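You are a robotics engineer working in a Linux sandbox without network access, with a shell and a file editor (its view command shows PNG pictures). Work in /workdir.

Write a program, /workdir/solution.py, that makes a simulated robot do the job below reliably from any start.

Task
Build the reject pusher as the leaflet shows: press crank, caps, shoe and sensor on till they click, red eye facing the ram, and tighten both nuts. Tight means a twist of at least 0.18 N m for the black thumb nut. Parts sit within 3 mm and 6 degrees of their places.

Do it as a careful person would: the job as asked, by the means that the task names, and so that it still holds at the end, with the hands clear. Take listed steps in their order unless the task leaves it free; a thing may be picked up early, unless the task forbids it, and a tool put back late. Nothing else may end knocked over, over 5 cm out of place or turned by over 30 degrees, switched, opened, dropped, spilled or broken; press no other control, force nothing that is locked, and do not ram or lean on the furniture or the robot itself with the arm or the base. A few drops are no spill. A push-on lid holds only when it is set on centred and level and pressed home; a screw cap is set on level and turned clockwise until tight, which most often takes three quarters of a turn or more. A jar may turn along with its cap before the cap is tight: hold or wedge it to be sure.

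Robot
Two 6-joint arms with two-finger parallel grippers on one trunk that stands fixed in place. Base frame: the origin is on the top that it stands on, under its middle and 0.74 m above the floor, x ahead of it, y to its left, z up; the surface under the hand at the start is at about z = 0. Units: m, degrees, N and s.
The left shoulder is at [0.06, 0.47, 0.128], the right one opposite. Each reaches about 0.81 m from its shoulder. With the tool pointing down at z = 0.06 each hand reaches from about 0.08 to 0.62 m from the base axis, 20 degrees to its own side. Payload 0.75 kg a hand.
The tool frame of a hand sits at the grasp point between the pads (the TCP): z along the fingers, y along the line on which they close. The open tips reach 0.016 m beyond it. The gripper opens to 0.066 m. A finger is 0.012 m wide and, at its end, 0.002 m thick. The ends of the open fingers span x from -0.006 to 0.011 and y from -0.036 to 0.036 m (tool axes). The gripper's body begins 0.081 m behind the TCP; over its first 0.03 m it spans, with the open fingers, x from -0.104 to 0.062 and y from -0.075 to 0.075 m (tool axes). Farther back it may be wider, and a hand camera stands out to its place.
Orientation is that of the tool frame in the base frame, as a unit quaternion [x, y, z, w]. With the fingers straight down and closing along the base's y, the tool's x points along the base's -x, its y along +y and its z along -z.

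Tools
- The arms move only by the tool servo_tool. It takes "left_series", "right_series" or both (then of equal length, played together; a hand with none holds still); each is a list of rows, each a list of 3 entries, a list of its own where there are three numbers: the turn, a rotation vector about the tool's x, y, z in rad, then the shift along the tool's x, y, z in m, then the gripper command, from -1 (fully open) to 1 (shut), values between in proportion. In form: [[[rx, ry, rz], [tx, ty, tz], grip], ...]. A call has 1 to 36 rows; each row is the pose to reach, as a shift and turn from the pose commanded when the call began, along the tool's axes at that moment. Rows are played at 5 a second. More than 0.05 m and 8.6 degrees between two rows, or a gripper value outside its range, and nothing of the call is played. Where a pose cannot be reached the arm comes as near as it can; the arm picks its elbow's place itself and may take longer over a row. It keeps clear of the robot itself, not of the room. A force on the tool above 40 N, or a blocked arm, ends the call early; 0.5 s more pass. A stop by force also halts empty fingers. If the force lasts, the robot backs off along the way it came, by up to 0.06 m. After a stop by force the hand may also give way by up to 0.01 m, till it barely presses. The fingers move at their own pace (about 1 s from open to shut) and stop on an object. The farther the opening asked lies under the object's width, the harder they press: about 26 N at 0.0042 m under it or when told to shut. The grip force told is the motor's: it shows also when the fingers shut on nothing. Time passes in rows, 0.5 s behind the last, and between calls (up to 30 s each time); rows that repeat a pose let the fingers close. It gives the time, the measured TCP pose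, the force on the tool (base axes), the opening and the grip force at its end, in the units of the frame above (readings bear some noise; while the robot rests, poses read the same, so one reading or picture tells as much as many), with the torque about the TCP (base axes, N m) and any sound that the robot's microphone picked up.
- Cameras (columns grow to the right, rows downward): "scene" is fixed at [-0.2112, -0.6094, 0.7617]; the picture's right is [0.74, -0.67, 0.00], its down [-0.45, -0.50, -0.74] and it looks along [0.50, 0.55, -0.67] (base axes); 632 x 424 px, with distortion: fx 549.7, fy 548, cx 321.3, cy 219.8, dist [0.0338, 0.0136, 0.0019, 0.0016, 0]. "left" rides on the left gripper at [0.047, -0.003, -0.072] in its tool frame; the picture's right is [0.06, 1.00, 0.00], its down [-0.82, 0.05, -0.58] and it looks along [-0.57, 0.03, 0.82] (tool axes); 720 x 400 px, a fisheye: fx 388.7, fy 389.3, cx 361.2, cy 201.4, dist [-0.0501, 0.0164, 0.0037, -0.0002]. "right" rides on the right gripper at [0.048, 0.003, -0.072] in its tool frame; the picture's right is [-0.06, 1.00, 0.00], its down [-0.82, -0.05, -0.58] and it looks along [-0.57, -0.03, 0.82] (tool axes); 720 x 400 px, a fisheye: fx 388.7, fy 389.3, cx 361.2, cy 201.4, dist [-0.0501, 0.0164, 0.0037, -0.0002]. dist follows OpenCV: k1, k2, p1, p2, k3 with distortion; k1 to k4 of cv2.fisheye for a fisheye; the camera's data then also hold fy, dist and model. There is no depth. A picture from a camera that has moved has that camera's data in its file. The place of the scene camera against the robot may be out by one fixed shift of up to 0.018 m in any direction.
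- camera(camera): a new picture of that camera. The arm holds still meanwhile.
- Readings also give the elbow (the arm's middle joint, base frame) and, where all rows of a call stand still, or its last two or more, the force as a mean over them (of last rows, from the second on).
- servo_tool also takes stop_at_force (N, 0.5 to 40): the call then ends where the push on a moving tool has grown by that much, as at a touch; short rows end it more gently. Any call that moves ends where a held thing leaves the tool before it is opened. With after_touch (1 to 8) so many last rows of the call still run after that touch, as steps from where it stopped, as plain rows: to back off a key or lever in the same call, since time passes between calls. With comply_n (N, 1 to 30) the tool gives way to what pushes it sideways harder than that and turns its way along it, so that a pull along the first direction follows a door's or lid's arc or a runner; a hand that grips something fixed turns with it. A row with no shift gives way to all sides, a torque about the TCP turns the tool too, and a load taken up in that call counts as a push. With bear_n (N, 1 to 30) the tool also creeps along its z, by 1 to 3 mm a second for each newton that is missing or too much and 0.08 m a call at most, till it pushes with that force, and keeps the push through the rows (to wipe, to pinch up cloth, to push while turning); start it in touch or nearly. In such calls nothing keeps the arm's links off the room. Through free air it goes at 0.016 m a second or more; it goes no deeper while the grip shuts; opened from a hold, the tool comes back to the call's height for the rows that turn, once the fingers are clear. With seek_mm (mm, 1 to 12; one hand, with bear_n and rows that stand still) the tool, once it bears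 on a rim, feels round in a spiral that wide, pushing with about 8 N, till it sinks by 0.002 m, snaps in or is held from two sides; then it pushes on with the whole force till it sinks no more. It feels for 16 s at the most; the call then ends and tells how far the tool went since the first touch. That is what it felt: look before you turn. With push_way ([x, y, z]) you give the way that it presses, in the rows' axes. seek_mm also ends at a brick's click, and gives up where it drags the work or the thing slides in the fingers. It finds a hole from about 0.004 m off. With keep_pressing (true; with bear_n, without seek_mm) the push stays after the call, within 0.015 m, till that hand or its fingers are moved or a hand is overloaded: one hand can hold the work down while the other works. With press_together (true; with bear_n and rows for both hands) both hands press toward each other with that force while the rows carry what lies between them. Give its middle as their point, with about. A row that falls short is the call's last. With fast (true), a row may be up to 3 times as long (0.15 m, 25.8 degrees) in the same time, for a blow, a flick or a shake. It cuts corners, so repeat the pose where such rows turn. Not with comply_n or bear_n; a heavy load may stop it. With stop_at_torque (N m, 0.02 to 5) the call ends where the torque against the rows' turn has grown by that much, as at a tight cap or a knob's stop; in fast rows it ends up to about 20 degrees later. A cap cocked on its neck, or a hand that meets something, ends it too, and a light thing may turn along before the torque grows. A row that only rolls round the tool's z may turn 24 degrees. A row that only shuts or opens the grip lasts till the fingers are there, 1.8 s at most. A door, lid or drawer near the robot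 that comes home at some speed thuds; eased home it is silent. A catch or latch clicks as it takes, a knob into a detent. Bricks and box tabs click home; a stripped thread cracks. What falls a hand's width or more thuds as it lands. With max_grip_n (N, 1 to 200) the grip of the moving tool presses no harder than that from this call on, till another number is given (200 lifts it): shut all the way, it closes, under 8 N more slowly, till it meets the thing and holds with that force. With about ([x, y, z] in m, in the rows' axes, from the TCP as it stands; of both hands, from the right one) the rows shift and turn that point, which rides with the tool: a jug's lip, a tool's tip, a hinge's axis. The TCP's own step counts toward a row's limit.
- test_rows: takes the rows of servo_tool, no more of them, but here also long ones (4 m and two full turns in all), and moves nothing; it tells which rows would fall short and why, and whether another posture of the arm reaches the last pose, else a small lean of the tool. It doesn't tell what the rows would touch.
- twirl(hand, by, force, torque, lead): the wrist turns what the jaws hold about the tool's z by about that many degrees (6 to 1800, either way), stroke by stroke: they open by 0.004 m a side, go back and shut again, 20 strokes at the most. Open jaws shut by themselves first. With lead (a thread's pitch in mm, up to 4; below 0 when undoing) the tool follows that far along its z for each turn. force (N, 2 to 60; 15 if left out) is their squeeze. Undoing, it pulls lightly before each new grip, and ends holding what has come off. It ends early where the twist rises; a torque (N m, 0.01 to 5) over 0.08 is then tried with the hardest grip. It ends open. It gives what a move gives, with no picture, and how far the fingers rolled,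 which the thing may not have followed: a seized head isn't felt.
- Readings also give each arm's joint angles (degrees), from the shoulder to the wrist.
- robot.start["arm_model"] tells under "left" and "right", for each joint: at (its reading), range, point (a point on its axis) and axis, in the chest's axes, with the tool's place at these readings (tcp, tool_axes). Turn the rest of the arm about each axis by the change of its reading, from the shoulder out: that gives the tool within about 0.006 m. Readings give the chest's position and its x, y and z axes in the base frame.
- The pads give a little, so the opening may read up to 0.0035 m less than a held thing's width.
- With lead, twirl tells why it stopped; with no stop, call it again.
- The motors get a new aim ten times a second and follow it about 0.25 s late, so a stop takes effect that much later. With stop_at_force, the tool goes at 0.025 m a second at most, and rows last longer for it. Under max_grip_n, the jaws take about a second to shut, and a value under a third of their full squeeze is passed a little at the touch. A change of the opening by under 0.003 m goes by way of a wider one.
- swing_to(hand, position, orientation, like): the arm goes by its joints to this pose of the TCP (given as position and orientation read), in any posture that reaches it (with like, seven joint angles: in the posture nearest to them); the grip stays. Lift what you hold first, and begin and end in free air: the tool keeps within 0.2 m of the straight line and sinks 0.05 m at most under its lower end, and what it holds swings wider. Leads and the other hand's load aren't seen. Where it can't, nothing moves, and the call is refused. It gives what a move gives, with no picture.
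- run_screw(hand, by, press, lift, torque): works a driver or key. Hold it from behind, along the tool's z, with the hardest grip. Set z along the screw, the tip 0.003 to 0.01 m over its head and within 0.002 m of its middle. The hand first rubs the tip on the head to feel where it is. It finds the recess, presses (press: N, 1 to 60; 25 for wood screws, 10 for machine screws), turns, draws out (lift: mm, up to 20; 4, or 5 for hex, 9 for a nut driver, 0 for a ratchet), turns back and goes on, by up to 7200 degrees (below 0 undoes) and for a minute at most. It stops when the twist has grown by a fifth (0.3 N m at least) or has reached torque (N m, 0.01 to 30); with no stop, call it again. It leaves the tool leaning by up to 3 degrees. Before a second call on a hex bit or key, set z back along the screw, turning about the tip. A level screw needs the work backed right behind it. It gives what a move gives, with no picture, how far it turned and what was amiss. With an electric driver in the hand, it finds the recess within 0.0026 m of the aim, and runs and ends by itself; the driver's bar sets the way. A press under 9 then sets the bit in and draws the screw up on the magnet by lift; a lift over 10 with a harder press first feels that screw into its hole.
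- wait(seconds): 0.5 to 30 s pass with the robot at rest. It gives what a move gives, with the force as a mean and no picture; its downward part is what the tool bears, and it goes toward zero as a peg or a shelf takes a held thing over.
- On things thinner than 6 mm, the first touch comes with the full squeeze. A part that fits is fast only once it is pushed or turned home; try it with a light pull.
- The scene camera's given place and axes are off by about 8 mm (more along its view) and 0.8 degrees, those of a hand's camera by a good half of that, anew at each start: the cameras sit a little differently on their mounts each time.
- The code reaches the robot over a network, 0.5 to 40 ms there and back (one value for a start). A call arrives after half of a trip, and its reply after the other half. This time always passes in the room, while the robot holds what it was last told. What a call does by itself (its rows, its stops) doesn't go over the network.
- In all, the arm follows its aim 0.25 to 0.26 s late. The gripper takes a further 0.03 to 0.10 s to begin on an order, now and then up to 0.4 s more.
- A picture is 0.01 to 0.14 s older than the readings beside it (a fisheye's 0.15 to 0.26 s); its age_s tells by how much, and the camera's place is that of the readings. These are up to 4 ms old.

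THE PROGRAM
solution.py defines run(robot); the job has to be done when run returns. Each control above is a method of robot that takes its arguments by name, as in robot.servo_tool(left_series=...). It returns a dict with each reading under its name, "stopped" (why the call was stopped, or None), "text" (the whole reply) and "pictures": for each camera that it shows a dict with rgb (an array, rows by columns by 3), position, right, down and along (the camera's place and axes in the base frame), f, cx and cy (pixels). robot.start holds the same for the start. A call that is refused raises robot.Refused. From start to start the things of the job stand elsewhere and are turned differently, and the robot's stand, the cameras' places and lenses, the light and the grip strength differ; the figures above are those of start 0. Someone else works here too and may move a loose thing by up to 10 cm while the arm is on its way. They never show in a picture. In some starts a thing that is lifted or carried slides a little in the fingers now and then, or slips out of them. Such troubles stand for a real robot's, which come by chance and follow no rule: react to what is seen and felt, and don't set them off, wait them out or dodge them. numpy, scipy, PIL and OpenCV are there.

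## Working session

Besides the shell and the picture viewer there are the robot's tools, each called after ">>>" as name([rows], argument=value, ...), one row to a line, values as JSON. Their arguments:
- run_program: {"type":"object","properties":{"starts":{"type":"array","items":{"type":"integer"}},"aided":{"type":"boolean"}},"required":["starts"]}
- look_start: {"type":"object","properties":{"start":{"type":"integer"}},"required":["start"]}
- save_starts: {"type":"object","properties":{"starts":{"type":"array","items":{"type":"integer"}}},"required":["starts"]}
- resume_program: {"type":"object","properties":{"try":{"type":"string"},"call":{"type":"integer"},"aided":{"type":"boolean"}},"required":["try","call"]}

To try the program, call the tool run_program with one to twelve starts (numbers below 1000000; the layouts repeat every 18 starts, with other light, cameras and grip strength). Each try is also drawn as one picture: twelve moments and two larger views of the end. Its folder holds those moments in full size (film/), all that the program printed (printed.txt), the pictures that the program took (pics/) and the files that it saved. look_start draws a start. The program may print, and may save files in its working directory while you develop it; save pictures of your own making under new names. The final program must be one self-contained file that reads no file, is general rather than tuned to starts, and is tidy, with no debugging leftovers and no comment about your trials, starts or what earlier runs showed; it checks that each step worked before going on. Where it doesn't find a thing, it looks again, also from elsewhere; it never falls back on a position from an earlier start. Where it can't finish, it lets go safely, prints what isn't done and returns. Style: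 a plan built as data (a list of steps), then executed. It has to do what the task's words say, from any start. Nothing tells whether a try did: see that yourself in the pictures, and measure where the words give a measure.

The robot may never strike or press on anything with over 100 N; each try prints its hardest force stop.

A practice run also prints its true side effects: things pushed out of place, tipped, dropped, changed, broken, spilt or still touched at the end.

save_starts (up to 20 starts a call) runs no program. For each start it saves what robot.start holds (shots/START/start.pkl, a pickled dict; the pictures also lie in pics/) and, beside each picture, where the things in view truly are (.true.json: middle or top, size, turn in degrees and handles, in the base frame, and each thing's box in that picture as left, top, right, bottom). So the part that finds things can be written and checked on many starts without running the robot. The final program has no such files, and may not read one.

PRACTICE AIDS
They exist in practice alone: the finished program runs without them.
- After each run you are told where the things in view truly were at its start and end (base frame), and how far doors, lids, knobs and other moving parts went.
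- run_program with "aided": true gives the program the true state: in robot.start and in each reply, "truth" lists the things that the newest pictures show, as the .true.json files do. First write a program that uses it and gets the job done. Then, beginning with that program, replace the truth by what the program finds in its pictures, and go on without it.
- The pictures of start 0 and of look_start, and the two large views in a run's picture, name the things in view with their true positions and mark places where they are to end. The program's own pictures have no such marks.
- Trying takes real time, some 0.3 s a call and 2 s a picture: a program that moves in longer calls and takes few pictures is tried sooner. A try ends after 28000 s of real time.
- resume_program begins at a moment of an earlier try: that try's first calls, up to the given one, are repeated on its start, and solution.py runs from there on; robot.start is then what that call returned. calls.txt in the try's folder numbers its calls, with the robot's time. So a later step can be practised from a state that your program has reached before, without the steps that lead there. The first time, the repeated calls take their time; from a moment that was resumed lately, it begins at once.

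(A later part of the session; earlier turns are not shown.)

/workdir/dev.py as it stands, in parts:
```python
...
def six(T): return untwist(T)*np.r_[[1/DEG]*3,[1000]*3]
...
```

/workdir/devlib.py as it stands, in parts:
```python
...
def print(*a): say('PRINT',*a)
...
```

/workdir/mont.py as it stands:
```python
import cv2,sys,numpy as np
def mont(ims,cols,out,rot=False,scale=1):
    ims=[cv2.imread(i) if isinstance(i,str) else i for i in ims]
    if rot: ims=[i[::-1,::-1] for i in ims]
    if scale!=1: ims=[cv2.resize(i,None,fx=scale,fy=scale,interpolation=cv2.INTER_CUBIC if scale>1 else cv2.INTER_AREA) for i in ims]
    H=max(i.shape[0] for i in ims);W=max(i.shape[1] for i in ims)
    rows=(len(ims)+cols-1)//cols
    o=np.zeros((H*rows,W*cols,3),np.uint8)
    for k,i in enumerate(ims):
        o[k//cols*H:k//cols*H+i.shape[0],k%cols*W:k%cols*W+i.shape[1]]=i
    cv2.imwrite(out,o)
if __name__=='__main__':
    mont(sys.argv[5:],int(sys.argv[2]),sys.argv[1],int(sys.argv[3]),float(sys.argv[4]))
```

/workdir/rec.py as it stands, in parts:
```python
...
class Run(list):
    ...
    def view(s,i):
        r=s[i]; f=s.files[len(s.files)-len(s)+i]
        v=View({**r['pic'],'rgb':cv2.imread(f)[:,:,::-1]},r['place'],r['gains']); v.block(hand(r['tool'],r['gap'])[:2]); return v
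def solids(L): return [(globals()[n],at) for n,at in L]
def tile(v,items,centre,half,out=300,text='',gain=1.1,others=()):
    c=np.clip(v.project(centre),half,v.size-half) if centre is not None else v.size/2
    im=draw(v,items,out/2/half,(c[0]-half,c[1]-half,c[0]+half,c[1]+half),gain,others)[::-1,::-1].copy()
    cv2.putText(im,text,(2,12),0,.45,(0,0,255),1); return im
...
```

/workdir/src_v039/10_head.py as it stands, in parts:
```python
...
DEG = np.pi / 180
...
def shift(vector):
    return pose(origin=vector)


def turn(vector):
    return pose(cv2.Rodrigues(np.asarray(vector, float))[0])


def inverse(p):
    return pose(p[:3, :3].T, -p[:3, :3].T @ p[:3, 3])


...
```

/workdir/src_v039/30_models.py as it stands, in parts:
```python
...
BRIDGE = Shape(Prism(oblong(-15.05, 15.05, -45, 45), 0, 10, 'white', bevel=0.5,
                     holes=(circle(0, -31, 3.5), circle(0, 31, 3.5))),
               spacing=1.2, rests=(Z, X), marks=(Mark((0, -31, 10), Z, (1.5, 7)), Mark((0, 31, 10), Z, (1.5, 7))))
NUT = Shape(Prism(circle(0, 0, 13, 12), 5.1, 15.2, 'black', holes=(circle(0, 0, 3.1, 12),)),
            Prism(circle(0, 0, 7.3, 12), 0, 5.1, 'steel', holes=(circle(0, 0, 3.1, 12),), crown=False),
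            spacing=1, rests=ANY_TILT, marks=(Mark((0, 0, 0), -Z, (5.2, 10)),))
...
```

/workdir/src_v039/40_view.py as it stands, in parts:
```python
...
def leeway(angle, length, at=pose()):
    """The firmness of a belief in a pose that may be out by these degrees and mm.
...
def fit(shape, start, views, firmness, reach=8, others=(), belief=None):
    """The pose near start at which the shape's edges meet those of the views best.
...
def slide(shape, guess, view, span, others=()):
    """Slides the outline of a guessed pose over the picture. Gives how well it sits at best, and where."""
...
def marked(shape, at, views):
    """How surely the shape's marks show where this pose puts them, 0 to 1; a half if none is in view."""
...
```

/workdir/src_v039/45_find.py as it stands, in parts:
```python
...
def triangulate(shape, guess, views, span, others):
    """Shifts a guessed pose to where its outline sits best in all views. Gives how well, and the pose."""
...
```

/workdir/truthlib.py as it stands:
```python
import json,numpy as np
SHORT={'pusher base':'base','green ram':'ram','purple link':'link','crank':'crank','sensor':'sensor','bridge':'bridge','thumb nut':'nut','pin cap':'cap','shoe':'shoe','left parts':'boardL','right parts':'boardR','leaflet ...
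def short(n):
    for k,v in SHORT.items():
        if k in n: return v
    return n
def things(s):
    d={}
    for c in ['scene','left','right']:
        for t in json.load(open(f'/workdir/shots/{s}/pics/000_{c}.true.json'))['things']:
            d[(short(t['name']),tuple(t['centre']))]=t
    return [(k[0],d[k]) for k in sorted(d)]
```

```bash
cd /workdir && cp final_047.py solution.py; for s in 138 174 156; do echo == $s; cut -c1-260 runs/048_start$s/log.txt; done; python3 stock.py '048_start138' BRIDGE
```

```text
== 138
[0|0s|p-1] STEP survey cpu 1 rss 100 19:07:14
[53|86s|p23] cal [ 0.5  0.2 -0.6  1.  -0.9  1.1] [-1.1  0.6 -2.   1.   0.6  0.7] [ 28.4 234.2  33.3]
[70|140s|p31] cal [-0.1  0.2 -0.4  1.  -1.1  0.7] [-0.9 -0.6 -0.3  1.2 -0.2  1.1] [ 28.2 230.7  30.8]
[70|140s|p31] stock SENSOR[399 368  15] CRANK[178 312  19] RAM[331 490  18] BRIDGE[ 174 -374    5] NUT[ 250 -233   32] NUT[ 136 -284    3] LINK[310 266  19] CAP[ 182 -114   15] CAP[ 194 -315   10] SHOE[ 353 -183   17] 2 boards; base [ 28.2 230.7  30.8]
[70|140s|p31] STEP bridge cpu 69 rss 220 19:10:11
[85|199s|p34]   identify BRIDGE 0.19 marks 0.04 tilt 0 yaw -88 [ 175.5 -373.4   15.5] foot 10.5 3
[85|199s|p34] insp it is not where it was seen
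[85|199s|p34] boards [  0.   -0.  -89.8 268.6 313.5   1.1] [  -0.    -0.   -89.9  270.9 -246.4   -0.8] [268.6 313.5   1.1] [ 270.9 -246.4   -0.8]
[98|221s|p37]   identify BRIDGE 0.22 marks 0.50 tilt 90 yaw -0 [ 169.2 -380.     3.6] foot -11.4 3
[98|221s|p37] insp it is not where it was seen
[98|221s|p37] boards [  0.   -0.  -89.8 268.6 313.5   1.1] [  -0.    -0.   -89.9  270.9 -246.4   -0.8] [268.6 313.5   1.1] [ 270.9 -246.4   -0.8]
[100|228s|p37] END cpu 78
== 174
[0|0s|p-1] STEP survey cpu 1 rss 100 19:07:13
[53|86s|p23] cal [ 0.  -0.1  0.1  0.8 -1.3  1.2] [-0.4  0.2 -0.5  1.1 -0.4  0.6] [ 27.8 228.3  32.3]
[70|140s|p31] cal [-0.5 -0.  -0.1  0.9 -1.1  0.7] [-0.5 -0.2  0.   1.2 -0.6  0.4] [ 27.9 227.1  31.2]
[70|140s|p31] stock SENSOR[396 366  16] CRANK[176 311  21] RAM[330 488  17] BRIDGE[ 175 -373   12] NUT[ 137 -284    8] NUT[ 244 -236   14] LINK[307 266  18] CAP[ 177 -119    6] CAP[ 195 -315   15] SHOE[ 349 -181   19] 2 boards; base [ 27.9 227.1  31.2]
[70|140s|p31] STEP bridge cpu 37 rss 219 19:09:39
[84|188s|p34]   identify BRIDGE 0.95 marks 0.97 tilt 0 yaw -88 [ 172.4 -374.1    5.6] foot 0.6 3
[84|188s|p34] boards [  0.   -0.   89.8 266.6 313.8   0.2] [   0.1   -0.   -90.3  266.4 -245.4    0. ] [266.6 313.8   0.2] [ 266.4 -245.4    0. ]
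[97|208s|p37]   identify BRIDGE 0.42 marks 0.97 tilt 1 yaw 92 [ 172.6 -374.     5.6] foot 0.3 3
[97|208s|p37] boards [  0.   -0.   89.8 266.6 313.8   0.2] [   0.1   -0.   -90.2  266.3 -245.5   -0.1] [266.6 313.8   0.2] [ 266.3 -245.5   -0.1]
[99|216s|p37] END cpu 45
== 156
[0|0s|p-1] STEP survey cpu 1 rss 101 19:07:14
[53|87s|p23] cal [-0.4  0.5 -1.   1.  -0.9  0.9] [-0.7 -0.6  0.5  1.  -0.6  0.6] [ 27.7 229.1  28.2]
[70|141s|p31] cal [-0.4  0.2 -0.4  1.  -1.1  0.8] [-0.7 -0.3  0.3  1.1 -0.7  0.4] [ 27.8 228.5  29.9]
[70|141s|p31] stock SENSOR[399 367  14] CRANK[178 311  20] RAM[333 490  16] BRIDGE[ 174 -379    4] NUT[ 245 -237   16] NUT[ 138 -285    8] LINK[309 265  18] CAP[ 178 -120    7] CAP[ 195 -317   16] SHOE[ 350 -183   19] 2 boards; base [ 27.8 228.5  29.9]
[70|141s|p31] STEP bridge cpu 36 rss 220 19:09:39
[83|187s|p34]   identify BRIDGE 0.92 marks 0.97 tilt 0 yaw -88 [ 172.6 -375.     5.6] foot 0.6 3
[83|187s|p34] boards [ -0.   -0.   89.8 268.8 312.8  -0.1] [   0.2    0.2   89.6  266.8 -246.6    0.2] [268.8 312.8  -0.1] [ 266.8 -246.6    0.2]
[95|207s|p37]   identify BRIDGE 0.38 marks 0.97 tilt 0 yaw -88 [ 172.3 -375.     5.3] foot 0.3 3
[95|207s|p37] insp it is not where it was seen
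[95|207s|p37] boards [ -0.   -0.   89.8 268.8 312.8  -0.1] [   0.2    0.2   89.6  266.8 -246.6    0.2] [268.8 312.8  -0.1] [ 266.8 -246.6    0.2]
[97|214s|p37] END cpu 44
048_start138 44s | SEN 0.93 | CRA 0.81 | RAM 0.89 | BRI 0.64 t14/0 | NUT 0.64 | NUT 0.61 | LIN 0.76 | CAP 0.59 | CAP 0.53 | SHO 0.72 | false: []
BRIDGE 0.64 [ 173.65 -373.84    5.26] 14
```

```bash
cd /workdir && cat > t.py <<'E'
from rec import *
ims=[]
for s in (138,174,156):
    R=Run(f'048_start{s}')
    for i in range(32,38):
        v=R.view(i); r=R[i]
        im=cv2.resize(v.rgb[:,:,::-1],(480,267)); ims.append(im)
mont(ims[:12],3,'v/a.png')
E
python3 t.py
```

```text
(no output)
```

View /workdir/v/a.png

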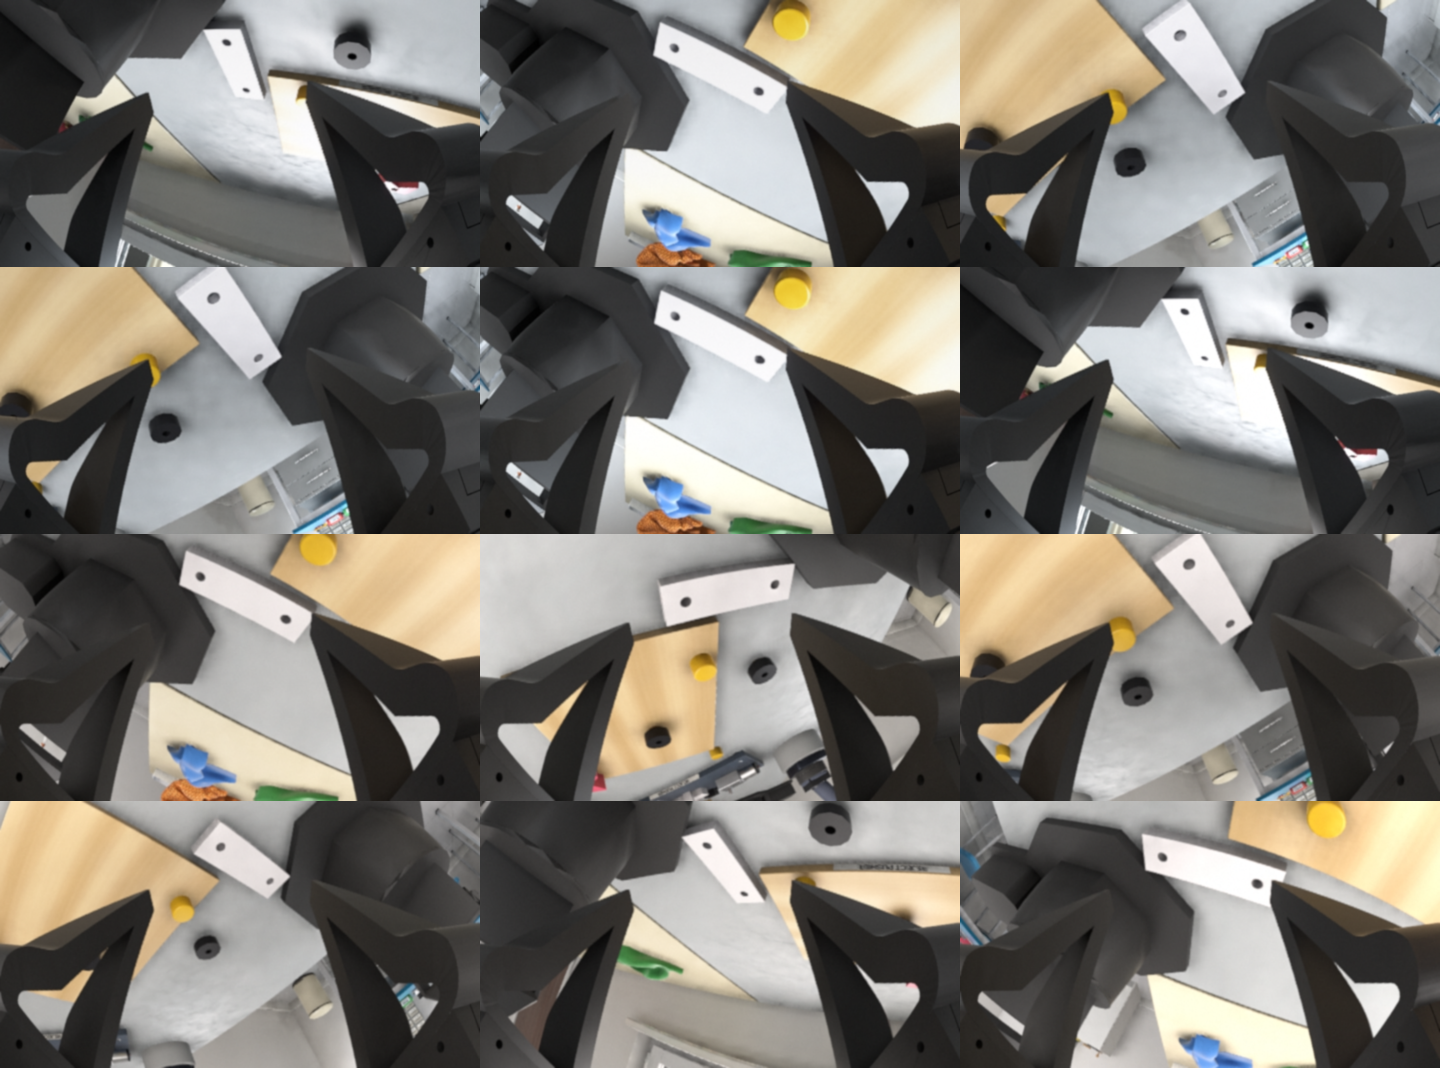

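```bash
cd /workdir && cat > t.py <<'E'
from rec import *
import dev
R=Run('048_start138')
n,foot,idx,oth,yaw=R[34]['ident']; V=[R.view(i) for i in idx]; oth=solids(oth)
print(foot,yaw/DEG,[(o[0] is NUT,o[1][:3,3]) for o in oth])
truth=shift([.174,-.375,0])@turn(Z*-88*DEG)
ims=[]
for v in V:
    sc,at=slide(BRIDGE,truth,v,30,oth); f=fit(BRIDGE,at,[v],leeway(8,8),8,oth)
    print(f'{sc:.2f}',(at[:3,3]-truth[:3,3])*1000,f'{f.score:.2f}',six(inverse(truth)@f.at), marked(BRIDGE,f.at,[v]))
    ims+= [tile(v,[(BRIDGE,truth)],truth[:3,3],130,420),tile(v,[(BRIDGE,at)],truth[:3,3],130,420),tile(v,[(BRIDGE,f.at)],truth[:3,3],130,420)]
mont(ims,3,'v/a.png')
sc,at=triangulate(BRIDGE,truth,V,30,oth); print(sc,at[:3,3])
f=fit(BRIDGE,at,V,leeway(8,8),8,oth); print(f.score,six(inverse(truth)@f.at),marked(BRIDGE,f.at,V))
f=fit(BRIDGE,truth,V,leeway(8,8),8,oth); print(f.score,six(inverse(truth)@f.at),marked(BRIDGE,f.at,V))
for i in idx: print(R[i]['joints']/DEG)
E
python3 t.py
```

```text
[ 0.17 -0.37  0.  ] 91.1030717009209 [(True, array([ 0.14, -0.28, -0.  ])), (False, array([ 0.19, -0.31,  0.  ]))]
0.22 [ 5.49 -3.76  8.93] 0.34 [-0.64 -0.46 -0.53  3.17  1.3  11.3 ] 0.1087091880533968
0.24 [ 0.43 -6.62  5.67] 0.33 [-0.33  0.87 -0.38  9.26 -1.41  2.13] 0.0886879144551588
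0.33 [ 0.22  2.81 -0.29] 0.90 [-0.7  -0.26  0.1  -2.96 -4.56 -5.01] 0.9174659356397403
0.18241508707238574 [ 0.18 -0.38  0.01]
0.283278562459559 [-0.2   2.32 -0.14 -2.35  3.22  9.12] 0.23338159888506158
0.28603312512435897 [ 0.22 -8.19 -0.08 -1.6   0.09  1.88] 0.26272879907033864
[106.29 -15.18 140.57 -21.43  86.62 117.03]
[ 52.98  -6.7  132.5   -5.98  80.99 115.63]
[  34.4    -3.84  130.32    1.67   80.9  -121.66]
```

View /workdir/v/a.png

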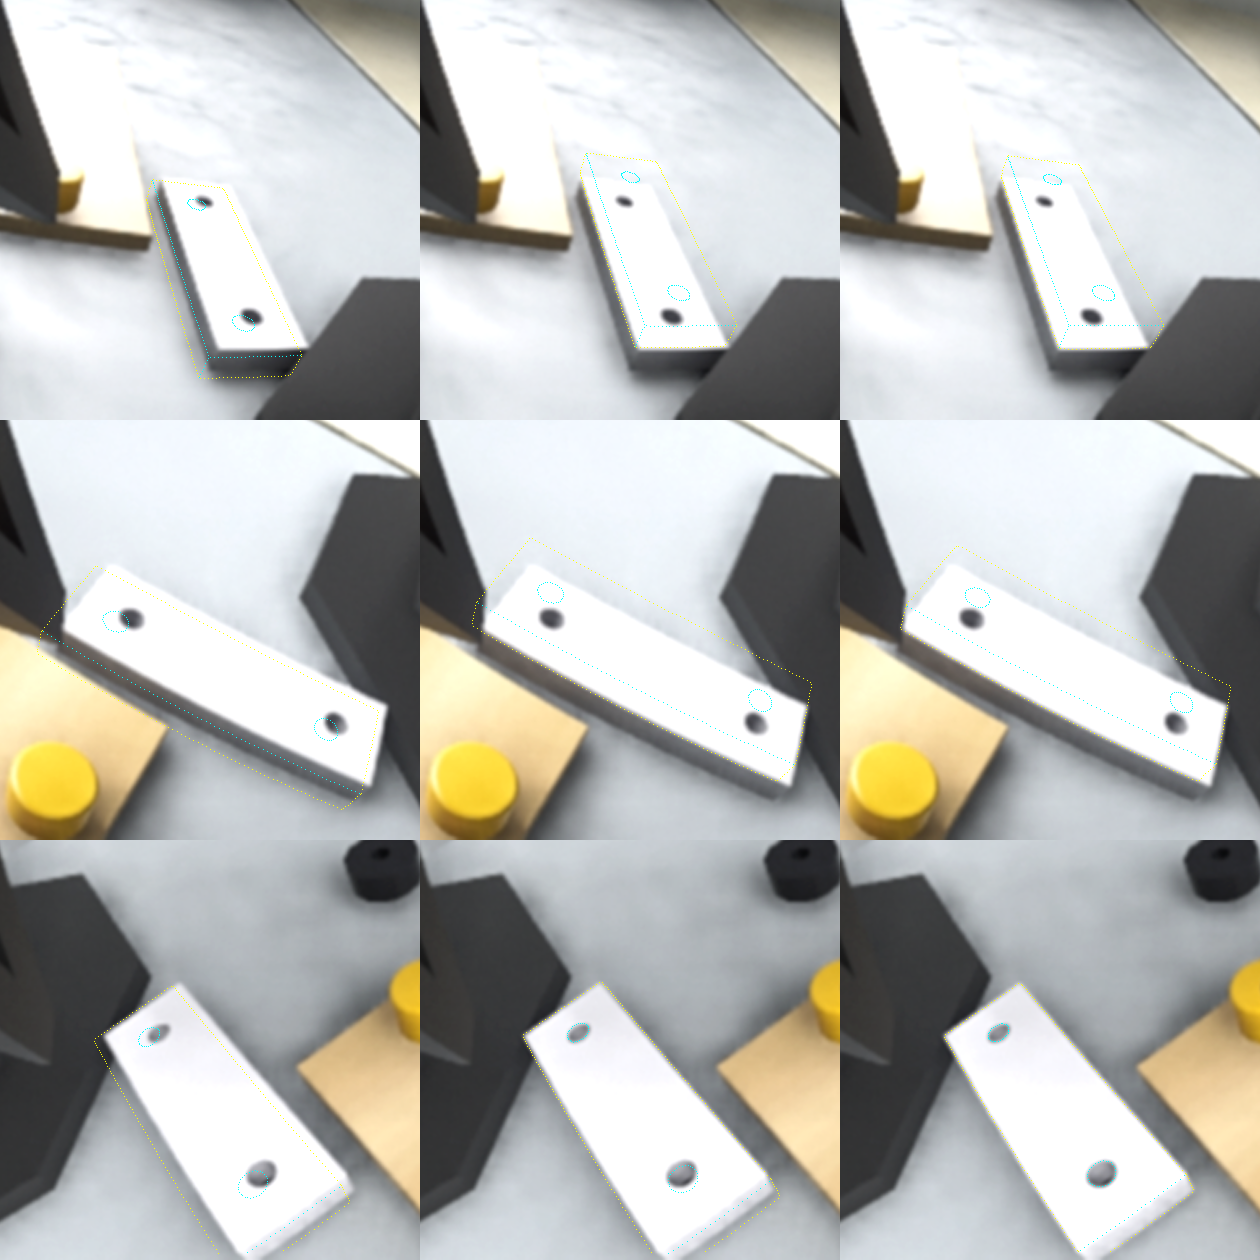

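```bash
cd /workdir && cat src/60_plan.py src/35_parts.py
```

```text
# ---------------------------------------------------------------- planning grips and paths

HALF_WIDTH = 0.59        # the hands stay within the robot's own width
CRUISE = 0.09            # fingertips and loads travel above this height
FOOT_REACH = 0.125       # a load nearer than this to an arm's first axis catches under its foot as it rises
STEEPEST = 56 * DEG      # the most that a hand may tilt near the table
STEADY_ELBOW = 57 * DEG  # with its elbow bent less, an arm moves less exactly

# How much wider than a part the fingers open, the room that they keep below and beside them (mm), and the cost.
APPROACHES = (20, 2.4, 4, 0), (20, 0.6, 4, 0.3), (12, 0.6, 4, 0.5), (12, 0.6, 1.5, 0.9), (8, 0.6, 0.6, 1.2)


class Room:
    """The solids that a hand and its load have to keep clear of, less what they may be grazed by."""

    def __init__(self, solids, graze=0.0):
        self.graze = graze
        self.solids = [(shape, inverse(at), carry(at, shape.points)) for shape, at in solids]
        self.boxes = np.array([(points.min(0), points.max(0)) for _, _, points in self.solids]).reshape(-1, 2, 3)

    def gap(self, shape, at):
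        """How near a solid comes to the others, the table or the sides; 0.02 at the most."""
        points = carry(at, shape.points)
        low, high = points.min(0) - 0.02, points.max(0) + 0.02
        least = min(0.02, points[:, 2].min(), HALF_WIDTH - np.abs(points[:, 1]).max())
        for k in np.flatnonzero(np.all((self.boxes[:, 0] < high) & (self.boxes[:, 1] > low), 1)):
            if least < 0:
                break
            other, into, edges = self.solids[k]
            edges = edges[np.all((edges > low) & (edges < high), 1)]
            least = min(least, self.graze + other.gap(carry(into, points)).min(),
                        self.graze + shape.gap(carry(inverse(at), edges)).min(initial=1))
        return least

    def fits(self, tool, opening, margin):
        """Whether a hand has room; its bulky parts need more than its fingertips."""
        return all(self.gap(*solid) >= margin + more
                   for solid, more in zip(hand(tool, opening)[::-1], (7 * MM, 3 * MM, 0)))

    def free_spots(self):
        """Points of the bare table, and how much room there is around each for the fingers and the palm."""
        spots = np.array(list(product(np.arange(0.06, 0.47, 0.025), np.arange(-0.45, 0.46, 0.025), [0])))
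        low, high = [np.min([shape.gap(carry(into, spots + height * Z)) for shape, into, _ in self.solids], 0)
                     for height in (0.005, 0.13)]
        return spots[low > 0.03], np.minimum(low, high - 0.06)[low > 0.03]


@dataclass
class Move:
    """How a part gets from where it lies to a target."""
    arm: Arm
    grip: Grip
    opening: float
    target: np.ndarray = None
    seat: np.ndarray = None  # the target in the base's frame, where it is the part's seat
    rest: np.ndarray = None  # how the part settles from a target on the table


def drawn_back(shape, grip, by):
    """The grip moved back along the fingers, till their tips are that far clear of the part around them."""
    points = carry(inverse(grip.at), shape.points)
    return grip.at @ shift(Z * (points[np.abs(points[:, 0]) < 0.022, 2].min() - 0.016 - by))


def slant(tool):
    """The cost of a hand's tilt."""
    return (np.arccos(min(-tool[2, 2], 1)) / (25 * DEG)) ** 2 if -tool[2, 2] > np.cos(STEEPEST) else np.inf


def effort(arm, shape, grip, at):
    """How awkward it is to take or leave a part at a pose; infinite where the arm can't."""
    tool = at @ grip.at
    if slant(tool) == np.inf or (strain := arm.strain(tool)) == np.inf:
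        return np.inf
    strains = strain, arm.strain(at @ drawn_back(shape, grip, 6 * MM)), arm.strain(shift(0.026 * Z) @ tool)
    return 0.5 * max(strains) + slant(tool)


def has_room(room, shape, grip, at, opening, margin):
    """Whether the hand can come in at that opening and close."""
    tools = [at @ grip.at, at @ drawn_back(shape, grip, -4 * MM), at @ drawn_back(shape, grip, 12 * MM)]
    return (all(room.fits(tool, opening, margin) for tool in tools)
            and all(room.fits(tools[0], gap, margin) for gap in (grip.width, (grip.width + opening) / 2)))


def ways_to_take(arms, room, part, at, shunned=()):
    """The moves that can pick a part up, as yet without targets, each with its cost; the cheapest first."""
    found = []
    options = [(effort(arm, part.shape, grip, at) + grip.cost
                + sum(ramp(norm(untwist(inverse(grip.at) @ bad.at)), 0.7, 0) for bad in shunned), arm, grip)
               for arm, grip in product(arms, part.grips)]
    for cost, arm, grip in sorted(options, key=lambda option: option[0]):
        if cost == np.inf or len(found) >= 150:
            break
        way_in = [at @ drawn_back(part.shape, grip, 0.025), at @ grip.at]
        for more, below, beside, price in APPROACHES:
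            opening = min(OPEN, grip.width + more * MM)
            if (has_room(room, part.shape, grip, shift(Z * (beside - below) * MM) @ at, opening, beside * MM)
                    and not arm.shies(way_in, opening, 4 * MM - room.graze)):
                found.append((cost + price, Move(arm, grip, opening)))
                break
    return sorted(found, key=lambda option: option[0])


def way_to_seat(takes, room, part, base, nearest):
    """The cheapest of the moves that can bring the part to its seat, if any can."""
    options = []
    for (cost, move), twin in product(takes, part.twins):
        seat = part.seat @ turn(Z * twin * DEG)
        steady = move.arm is nearest or move.arm.solve(base @ seat @ move.grip.at)[2] > STEADY_ELBOW
        if steady and not move.grip.spare:
            looks_away = (seat @ move.grip.at)[:2, 0] @ -seat[:2, 3] / 0.25
            options.append((cost + looks_away + 1.5 * effort(move.arm, part.shape, move.grip, base @ seat), move, seat))
    options = sorted((option for option in options if option[0] < np.inf), key=lambda option: option[0])
    for margin, (_, move, seat) in product((2 * MM, 0.6 * MM), options[:200]):
        if has_room(room, part.shape, move.grip, base @ seat, min(OPEN, move.grip.width + 7 * MM), margin):
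            return replace(move, target=base @ seat, seat=seat)
    return None


def laying(part, grip, up):
    """The pose in which a grip can leave the part on a bare table, and that in which it settles with that side up."""
    back = -grip.at[:3, 2]
    up = max((carry(turn(Z * twin * DEG), up) for twin in part.twins), key=back.dot)
    tip = np.clip(between(up, back) - 30 * DEG, 0, part.topple)
    if between(up, back) - tip > STEEPEST:
        return None
    at = part.shape.laid(carry(turn(unit(swing(up, back)) * tip), up), 0, 0 * Z)
    if not has_room(Room([]), part.shape, grip, at, min(OPEN, grip.width + 0.02), 0.3 * MM):
        return None
    return at, part.shape.stood(turned(at, swing(at[:3, :3] @ up, Z)), 0 * Z)


def way_to_spot(takes, room, part, up, taker, near, leads_on=bool):
    """A move that sets the part down with that side up, where the next arm can take it by a grip that leads on."""
    @cache
    def is_sequel(grip):
        if up[2] > 0.99:
            return leads_on(grip)
        ways = (laying(part, grip, better) for better in part.stands if better[2] > up[2] + 0.5)
        return any(slant(at @ grip.at) < 3.5 for at, _ in filter(None, ways))

    def works(arm, grip, at, most, margin):
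        return (effort(arm, part.shape, grip, at) < most
                and has_room(room, part.shape, grip, at, min(OPEN, grip.width + 0.02), margin))

    spots, around = room.free_spots()
    reach = norm(spots[:, :2] - taker.shoulder[:2], axis=1)
    prices = (25 * np.maximum(np.abs(reach - 0.39) - 0.08, 0) + 2 * np.abs(norm(spots - near, axis=1) - 0.05)
              + 1.5 * ramp(around, part.shape.radius + 0.04, 0.03) + ramp(spots[:, 0], 0.14, 0.06))
    layings = [(cost, move, *poses) for cost, move in takes if (poses := laying(part, move.grip, up))]
    layings.sort(key=lambda option: option[0] + slant(option[2] @ option[1].grip.at))
    options = []
    for (cost, move, at, rest), yaw in product(layings[:12], ALL_ROUND[::2]):
        foot, poses = move.arm.shoulder * [1, 1, 0], turn(Z * yaw * DEG) @ [at, rest]
        radii = np.round(norm(spots - foot, axis=1) / 0.02) * 0.02
        for radius in set(radii[radii < 0.7]):
            total = cost + effort(move.arm, part.shape, move.grip, shift(foot + radius * X) @ poses[0])
            options += [(total + prices[k], move, poses, spots[k]) for k in np.flatnonzero(radii == radius)
                        if total < np.inf]
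    for _, move, poses, spot in sorted(options, key=lambda option: option[0])[:2500]:
        target, rest = shift(spot) @ turn(Z * heading(spot - move.arm.shoulder)) @ poses
        if (room.gap(part.shape, shift(0.012 * Z) @ rest) > 0.011
                and works(move.arm, move.grip, target, np.inf, 0.3 * MM)
                and any(works(taker, grip, rest, 3.8, 1.5 * MM) for grip in filter(is_sequel, part.grips))):
            return replace(move, target=target, rest=rest)
    return None


def off_foot(arm):
    """The joint angles that draw the hand out level, till its load is free to rise past the arm's foot."""
    tool = arm.tool
    for shape, at in arm.carried:
        nearest = min((carry(at, shape.points) - arm.shoulder) * [1, 1, 0], key=norm)
        tool = shift(unit(nearest) * max(FOOT_REACH - norm(nearest), 0)) @ tool
    return arm.solve(tool)


def way_through(arm, room, goal):
    """Joint angles that take the hand and its load over everything to a pose."""
    def solids(joints):
        tool = arm.forward(joints)
        return hand(tool, arm.gap) + ([(arm.load[0], tool @ arm.load[1])] if arm.load else [])

    def gap(joints):
        return min(arm.berth(arm.forward(joints)), *[room.gap(*solid) for solid in solids(joints)])

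    def raised(joints, height):
        for _ in range(2):
            lowest = min(carry(at, shape.points)[:, 2].min() for shape, at in solids(joints))
            joints = arm.nearest(shift(Z * max(height - lowest, 0)) @ arm.forward(joints))
        return joints

    def is_clear(joints, needed):
        """Near either end of the way, no more room is asked than there is at that end."""
        here = arm.forward(joints)[:3, 3]
        return gap(joints) >= min(needed, *[min(there, 0.7 * there) - 1 * MM + 0.2 * max(norm(here - point) - 0.05, 0)
                                            for there, point in ends])

    start, end = arm.joints + arm.offsets, arm.nearest(goal)
    ends = [(gap(joints), arm.forward(joints)[:3, 3]) for joints in (start, end)]
    home = arm.solve(arm.home)
    first, last = [np.r_[joints[0], home[1:5], joints[5]] for joints in (start, end)]
    at_home = [np.r_[home[:5], joints[5]] for joints in (start, end)]
    detours = [], [first], [last], [first, last], at_home, [first, *at_home], [*at_home, last]
    for out, wary, needed, via, height in product((off_foot(arm), start), (True, False), (0.012, 0.004), detours,
                                                  (CRUISE, 0.16, 0)):
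        path = arm.sweep([start, out, raised(out, height), *via, raised(end, height), end])
        if (all(is_clear(joints, needed) for joints in path)
                and not (wary and arm.shies([arm.forward(joints) for joints in path], arm.gap))):
            return path
    raise Setback(f'the {arm.side} arm has no free way')


def viewpoints(arm, room, point, distance, count, variety):
    """Tool poses from which the camera sees a point from well apart, in an easy order. Each variety gives others."""
    def is_hidden(tool):
        eye = (tool @ arm.mount)[:3, 3]
        return any(shape.hides(carry(into, eye), carry(into, [point + 0.03 * unit(eye - point)]))
                   for shape, into, _ in room.solids)

    aim, dice = turn(-Y * 19 * DEG)[:3, 2], np.random.default_rng(variety)
    options = []
    for yaw, pitch, roll, farther in product(ALL_ROUND, (-15, 0, -30, 20), (0, -22, 22), (0, 0.05, 0.11)):
        axes = turn(Z * yaw * DEG) @ turn(Y * pitch * DEG) @ turn(X * roll * DEG) @ DOWN
        tool = shift(point) @ axes @ shift(-arm.mount[:3, 3] - aim * (distance + farther))
        cost = 0.3 * arm.strain(tool) + abs(pitch + 15) / 60 + abs(roll) / 90 + farther * 10
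        if cost < np.inf and tool[2, 3] > 0.075:
            options.append((cost + dice.uniform(0, 0.3 * variety), tool, axes[:3, :3] @ aim))
    chosen = []
    while options and len(chosen) < count:
        options.sort(key=lambda option: -option[0] - sum(4 * ramp(option[2] @ ray, 0.72, 1) for _, _, ray in chosen))
        while options:
            option = options.pop()
            if room.fits(option[1], OPEN, 0.012) and not is_hidden(option[1]) and not arm.shies([option[1]], OPEN):
                chosen.append(option)
                break
    tools = sorted((tool for _, tool, _ in chosen), key=lambda tool: arm.solve(tool)[5])
    return tools[::-1] if arm.joints[5] > 0 else tools


# ---------------------------------------------------------------- the parts and their seats

PAD = np.array([3.5, 0, 12]) * MM  # the point of the tool that takes hold, near the fingertips
ALL_ROUND = range(0, 360, 15)
LEANS = [0] + [side * lean for lean in (15, 30, 37, 45, 53, 60, 75, 90) for side in (-1, 1)]


@dataclass
class Pinch:
    """A place to take a part: a point (mm), the headings of the hand (degrees) and the width (mm)."""
    point: tuple
    headings: tuple
    width: float
    spare: bool = False     # good only for moving the part to a better spot
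    top: tuple = (0, 0, 1)  # the side that the hand comes from


@dataclass(eq=False)
class Grip:
    at: np.ndarray  # the tool in the part's frame
    width: float
    spare: bool
    cost: float


@dataclass(eq=False)
class Part:
    name: str
    shape: Shape
    seat: np.ndarray              # its pose on the base when mounted
    entry: float                  # how far above the seat it first meets its pins or walls
    pinches: tuple
    twins: tuple = (0,)           # the turns (degrees) that leave it the same
    holes: tuple = ((0, 0, 0),)   # its points that have to be lined up (mm)
    turns: bool = False           # whether it is held on its axis, to be turned
    topple: float = 20 * DEG      # the tilt from which it safely settles when let go

    @cached_property
    def stands(self):
        """The sides that may be up when it is set down, the most upright first."""
        return sorted((up for up in self.shape.rests if not 0.01 < abs(up[2]) < 0.95), key=lambda up: -up[2])

    @cached_property
    def grips(self):
        grips = []
        for rank, pinch in enumerate(self.pinches):
            at = shift(np.array(pinch.point) * MM) @ turn(swing(Z + 1e-9 * X, pinch.top))
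            for way, lean, short in product(pinch.headings, LEANS, (0, 2.5)):
                pad = PAD * [bool(lean) or not self.turns, 1, 1] + Z * short * MM
                grips.append(Grip(at @ turn(Z * way * DEG) @ turn(Y * lean * DEG) @ DOWN @ shift(-pad),
                                  pinch.width * MM, pinch.spare or abs(lean) > (0 if self.turns else 30),
                                  0.3 * short + 0.25 * rank))
        return grips


def on_base(x, y, z, yaw=0.0):
    return shift(np.array([x, y, z]) * MM) @ turn(Z * yaw * DEG)


ALONG, ACROSS = (0, 180), (90, 270)
PARTS = {part.name: part for part in (
    Part('sensor', SENSOR, on_base(-19.9, 41.15, 18), 8.2 * MM,
         (Pinch((0, 0, 22), ALONG, 14.5), Pinch((0, 0, 22), ACROSS, 20),
          Pinch((0, 0, 12), ALONG, 14.5, True, -Z), Pinch((0, 0, 12), ACROSS, 20, True, -Z),
          Pinch((0, 1, 16), ALONG, 32, True, Y), Pinch((0, -1, 16), ALONG, 32, True, -Y)),
         holes=((-10, 0, 0), (10, 0, 0)), topple=8 * DEG),
    Part('crank', CRANK, on_base(-75, 0, 36), 11.2 * MM,
         (Pinch((0, 0, 6.5), ALL_ROUND, 60), Pinch((0, 18, 19), ALL_ROUND[::2], 8, spare=True),
          Pinch((0, 0, 5.5), ALL_ROUND[::2], 60, True, -Z))),
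    Part('ram', RAM, on_base(57.95, 0, 28), 20.5 * MM,
         (Pinch((-30, 0, 10), ALONG, 24), Pinch((0, 0, 10), ALONG, 24, spare=True),
          Pinch((35, 0, 10), ALONG, 24, spare=True), Pinch((54.1, 0, 29), ACROSS, 10, spare=True),
          Pinch((-55, 0, 29), ACROSS, 8, spare=True)), holes=((-55, 0, 0), (10, 0, 0))),
    Part('bridge', BRIDGE, on_base(62.45, 0, 48.5), 18.1 * MM,
         (*[Pinch((0, y, 6.5), ACROSS, 30, spare=y != 0) for y in (0, -25, 25, -41, 41)],
          Pinch((8, 0, 5), ACROSS, 10, True, X), Pinch((-8, 0, 5), ACROSS, 10, True, -X)),
         ALONG, ((0, -31, 0), (0, 31, 0)), topple=55 * DEG),
    *[Part(name, NUT, on_base(62.45, y, 58.4), 8.2 * MM,
           (Pinch((0, 0, 9), ALL_ROUND, 25.5), Pinch((0, 0, 7.5), ALL_ROUND[::2], 25.5, True, -Z)), ALL_ROUND[::2],
           turns=True, topple=15 * DEG)
      for name, y in (('first nut', 31.05), ('second nut', -31.05))],
    Part('link', LINK, on_base(-36.03, 9, 48, -13), 16 * MM,
         (*[Pinch((x, 0, 5), ALONG, 18, spare=x != 0) for x in (0, -42, 42)],
          Pinch((0, 5, 4), ALONG, 8, True, Y), Pinch((0, -5, 4), ALONG, 8, True, -Y)),
         ALONG, ((-40, 0, 0), (40, 0, 0)), topple=55 * DEG),
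    *[Part(name, CAP, on_base(x, y, 56.5), 7.5 * MM,
           (Pinch((0, 0, 8), ALL_ROUND, 18), Pinch((0, 0, 5), ALL_ROUND[::2], 18, True, -Z)), ALL_ROUND)
      for name, x, y in (('crank cap', -75, 18), ('ram cap', 2.95, 0))],
    Part('shoe', SHOE, on_base(119.05, 0, 48), 16 * MM,
         (Pinch((-7, 0, 11), ALONG, 52), Pinch((-5.5, 0, 11), ACROSS, 27, spare=True),
          *[Pinch((x, 0, 11), ALONG, 52, spare=True) for x in (-14, 14)],
          *[Pinch((0, y, 11), ACROSS, 38, spare=True) for y in (-23, 23)]), holes=((-7, 0, 0),)))}
RAM_PIN = replace(PARTS['ram'], pinches=PARTS['ram'].pinches[-1:])


@cache
def built(names):
    """The base with these parts on it, as one shape."""
    return Shape(*BASE.prisms, *[prism.moved(PARTS[name].seat) for name in names for prism in PARTS[name].shape.prisms],
                 spacing=2.5)
```

```bash
cd /workdir && cat cmpfit.py cmpid.py ed.py; head -3 dev0.py; ls runs/*/log.pkl | wc -l; grep -n -A14 "STEP bridge" runs/033_start84/log.txt | cut -c1-250
```

```text
from rec import *
import collections
np.set_printoptions(precision=2,suppress=True,linewidth=200)
D=collections.defaultdict(list); names=list(PARTS)
for d in sorted(glob.glob('runs/033*')+glob.glob('runs/028_start63')):
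    R=Run(d[5:]); steps=sorted(int(f.split('_')[-1][:-4]) for f in glob.glob(d+'/state_*.pkl'))
    for i,r in enumerate(R):
        if r['tag'] not in('pick_up','put_on') or i%2 and r['fits'][0][0]!='SENSOR': continue
        v=R.view(i)
        for n,at,sc,prior,oth in r['fits']:
            if prior is None: continue
            sh=globals()[n]; inhand=n!='BASE' and not oth
            if n=='BASE': sh=built(tuple(names[:sum(s<r['call'] for s in steps)-2])); f=refit(sh,prior,v,leeway(.3,3),45,solids(oth))
            elif inhand:
                held=inverse(r['tool'])@prior
                f=refit(sh,prior,v,leeway(.25,.5),24,if_moved=leeway([0.5, 2.5, 0.5], [1.2, 0.5, 1.2],held),guesses=[r['tool']@turned(held,Y*a*DEG,PAD) for a in(-8,-4,4,8)])
            else: f=refit(sh,prior,v,leeway([0.05, 0.05, 1], [3, 3, 0.15],prior),20,solids(oth))
            c=six(inverse(at)@f.at); D[n,inhand].append((f.score-sc,f.score,norm(c[:3]),norm(c[3:])))
            if norm(c[:3])>1.5 or norm(c[3:])>1: print(d[5:],i,n,inhand,round(sc,2),round(f.score,2),f.count,c.round(1))
for k,x in D.items(): x=np.array(x); print(k,len(x),'dscore',np.percentile(x[:,0],[0,50,100]),'min',x[:,1].min().round(2),'dpose90',np.percentile(x[:,2:],90,axis=0))
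from rec import *
np.set_printoptions(precision=2,suppress=True,linewidth=200); D=[]
for d in sorted(glob.glob('runs/033*')+glob.glob('runs/031*')):
    R=Run(d[5:])
    for i,r in enumerate(R):
        if 'ident' in r:
            n,foot,idx,others,yaw=r['ident']; sh=globals()[n]; f=identify(sh,foot,[R.view(k) for k in idx],30,solids(others),yaw); _,at,sc=r['fits'][0][:3]
            dm=norm(carry(f.at,sh.middle)-carry(at,sh.middle))*1000; dt=between(f.at[:3,2],at[:3,2])/DEG; dy=between(f.at[:3,0],at[:3,0])/DEG*(n in('SENSOR','CRANK','RAM','SHOE'))
            D.append((f.score-sc,dm))
            if dm>.7 or dt>2 or dy>3 or f.score<.5: print(d[5:],i,n,f'{sc:.2f}->{f.score:.2f} d{dm:.1f} tilt{between(at[:3,2],Z)/DEG:.0f}->{between(f.at[:3,2],Z)/DEG:.0f} dyaw{dy:.0f}',flush=True)
print(len(D),np.percentile(D,[0,50,90],axis=0))
def sub(f,a,b):
    import glob
    f=glob.glob(f'/workdir/src/{f}*.py')[0] if f[0].isdigit() else f
    s=open(f).read(); assert s.count(a)==1,(f,s.count(a),a[:60]); open(f,'w').write(s.replace(a,b))
def cut(f,a,b,new):
    """replace from the start of a up to (not including) b"""
    import glob
    f=glob.glob(f'/workdir/src/{f}*.py')[0] if f[0].isdigit() else f
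    s=open(f).read(); i=s.index(a); j=s.index(b,i+1) if b else len(s); open(f,'w').write(s[:i]+new+s[j:])
import numpy as np, cv2, pickle, time
from scipy.spatial.transform import Rotation as Rot
def Rz(d): return Rot.from_euler('z',d,degrees=True).as_matrix()
147
62:[401|421s|p64] STEP bridge cpu 59 rss 220 14:02:59
63-[415|448s|p67]   identify BRIDGE 0.90 marks 0.97 tilt 0 yaw -88 [ 171.9 -373.8    5.7] foot 0.7 3
64-[454|448s|p67]   shied 36 left 3
65-[454|448s|p67]  pick right w30 open50 lean30 cost0.8 q [ 24.2  -0.  142.2  12.   66.4  14.7] -> seat [ 57.7  36.7  71.6  30.3  59.6 106.9]
66-[457|458s|p68]     refit BRIDGE 0.92 n198 [ 0.   0.   0.2  0.5 -0.2 -0. ]
67-[461|462s|p69]     refit BRIDGE 0.91 n211 [-0.  -0.  -0.2  0.1  0.5  0.1]
68-[463|465s|p69]   ~ stopped in row 3 (right hand): the force on the tool passed its limit at 40 N (the readings are from after the stop); the commanded pose is now the me
69-[463|465s|p69] PRINT bridge: stopped in row 3 (right hand): the force on the tool passed its limit at 40 N (the readings are from after the stop); the commanded pose is now the measured one
70-[463|465s|p69] free_hands
71-[483|494s|p72]   identify BRIDGE 0.98 marks 0.97 tilt 0 yaw 92 [ 171.7 -374.4    5.7] foot 0.7 3
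72-[520|494s|p72]   shied 33 left 4
73-[520|494s|p72]  pick right w30 open38 lean30 cost0.8 q [  24.7   -1.6  143.2   12.1   66.9 -164.8] -> seat [ 58.2  37.1  70.1  29.9  60.2 -71.9]
74-[523|502s|p73]     refit BRIDGE 0.90 n237 [ 0.   0.  -0.   0.2 -0.6 -0.1]
75-[527|506s|p74]     refit BRIDGE 0.89 n240 [ 0.   0.  -0.1 -0.2  0.   0. ]
76-[534|514s|p75]     refit BRIDGE 0.82 n225 [ 0.  -0.   0.   0.1 -0.5  0. ]
```

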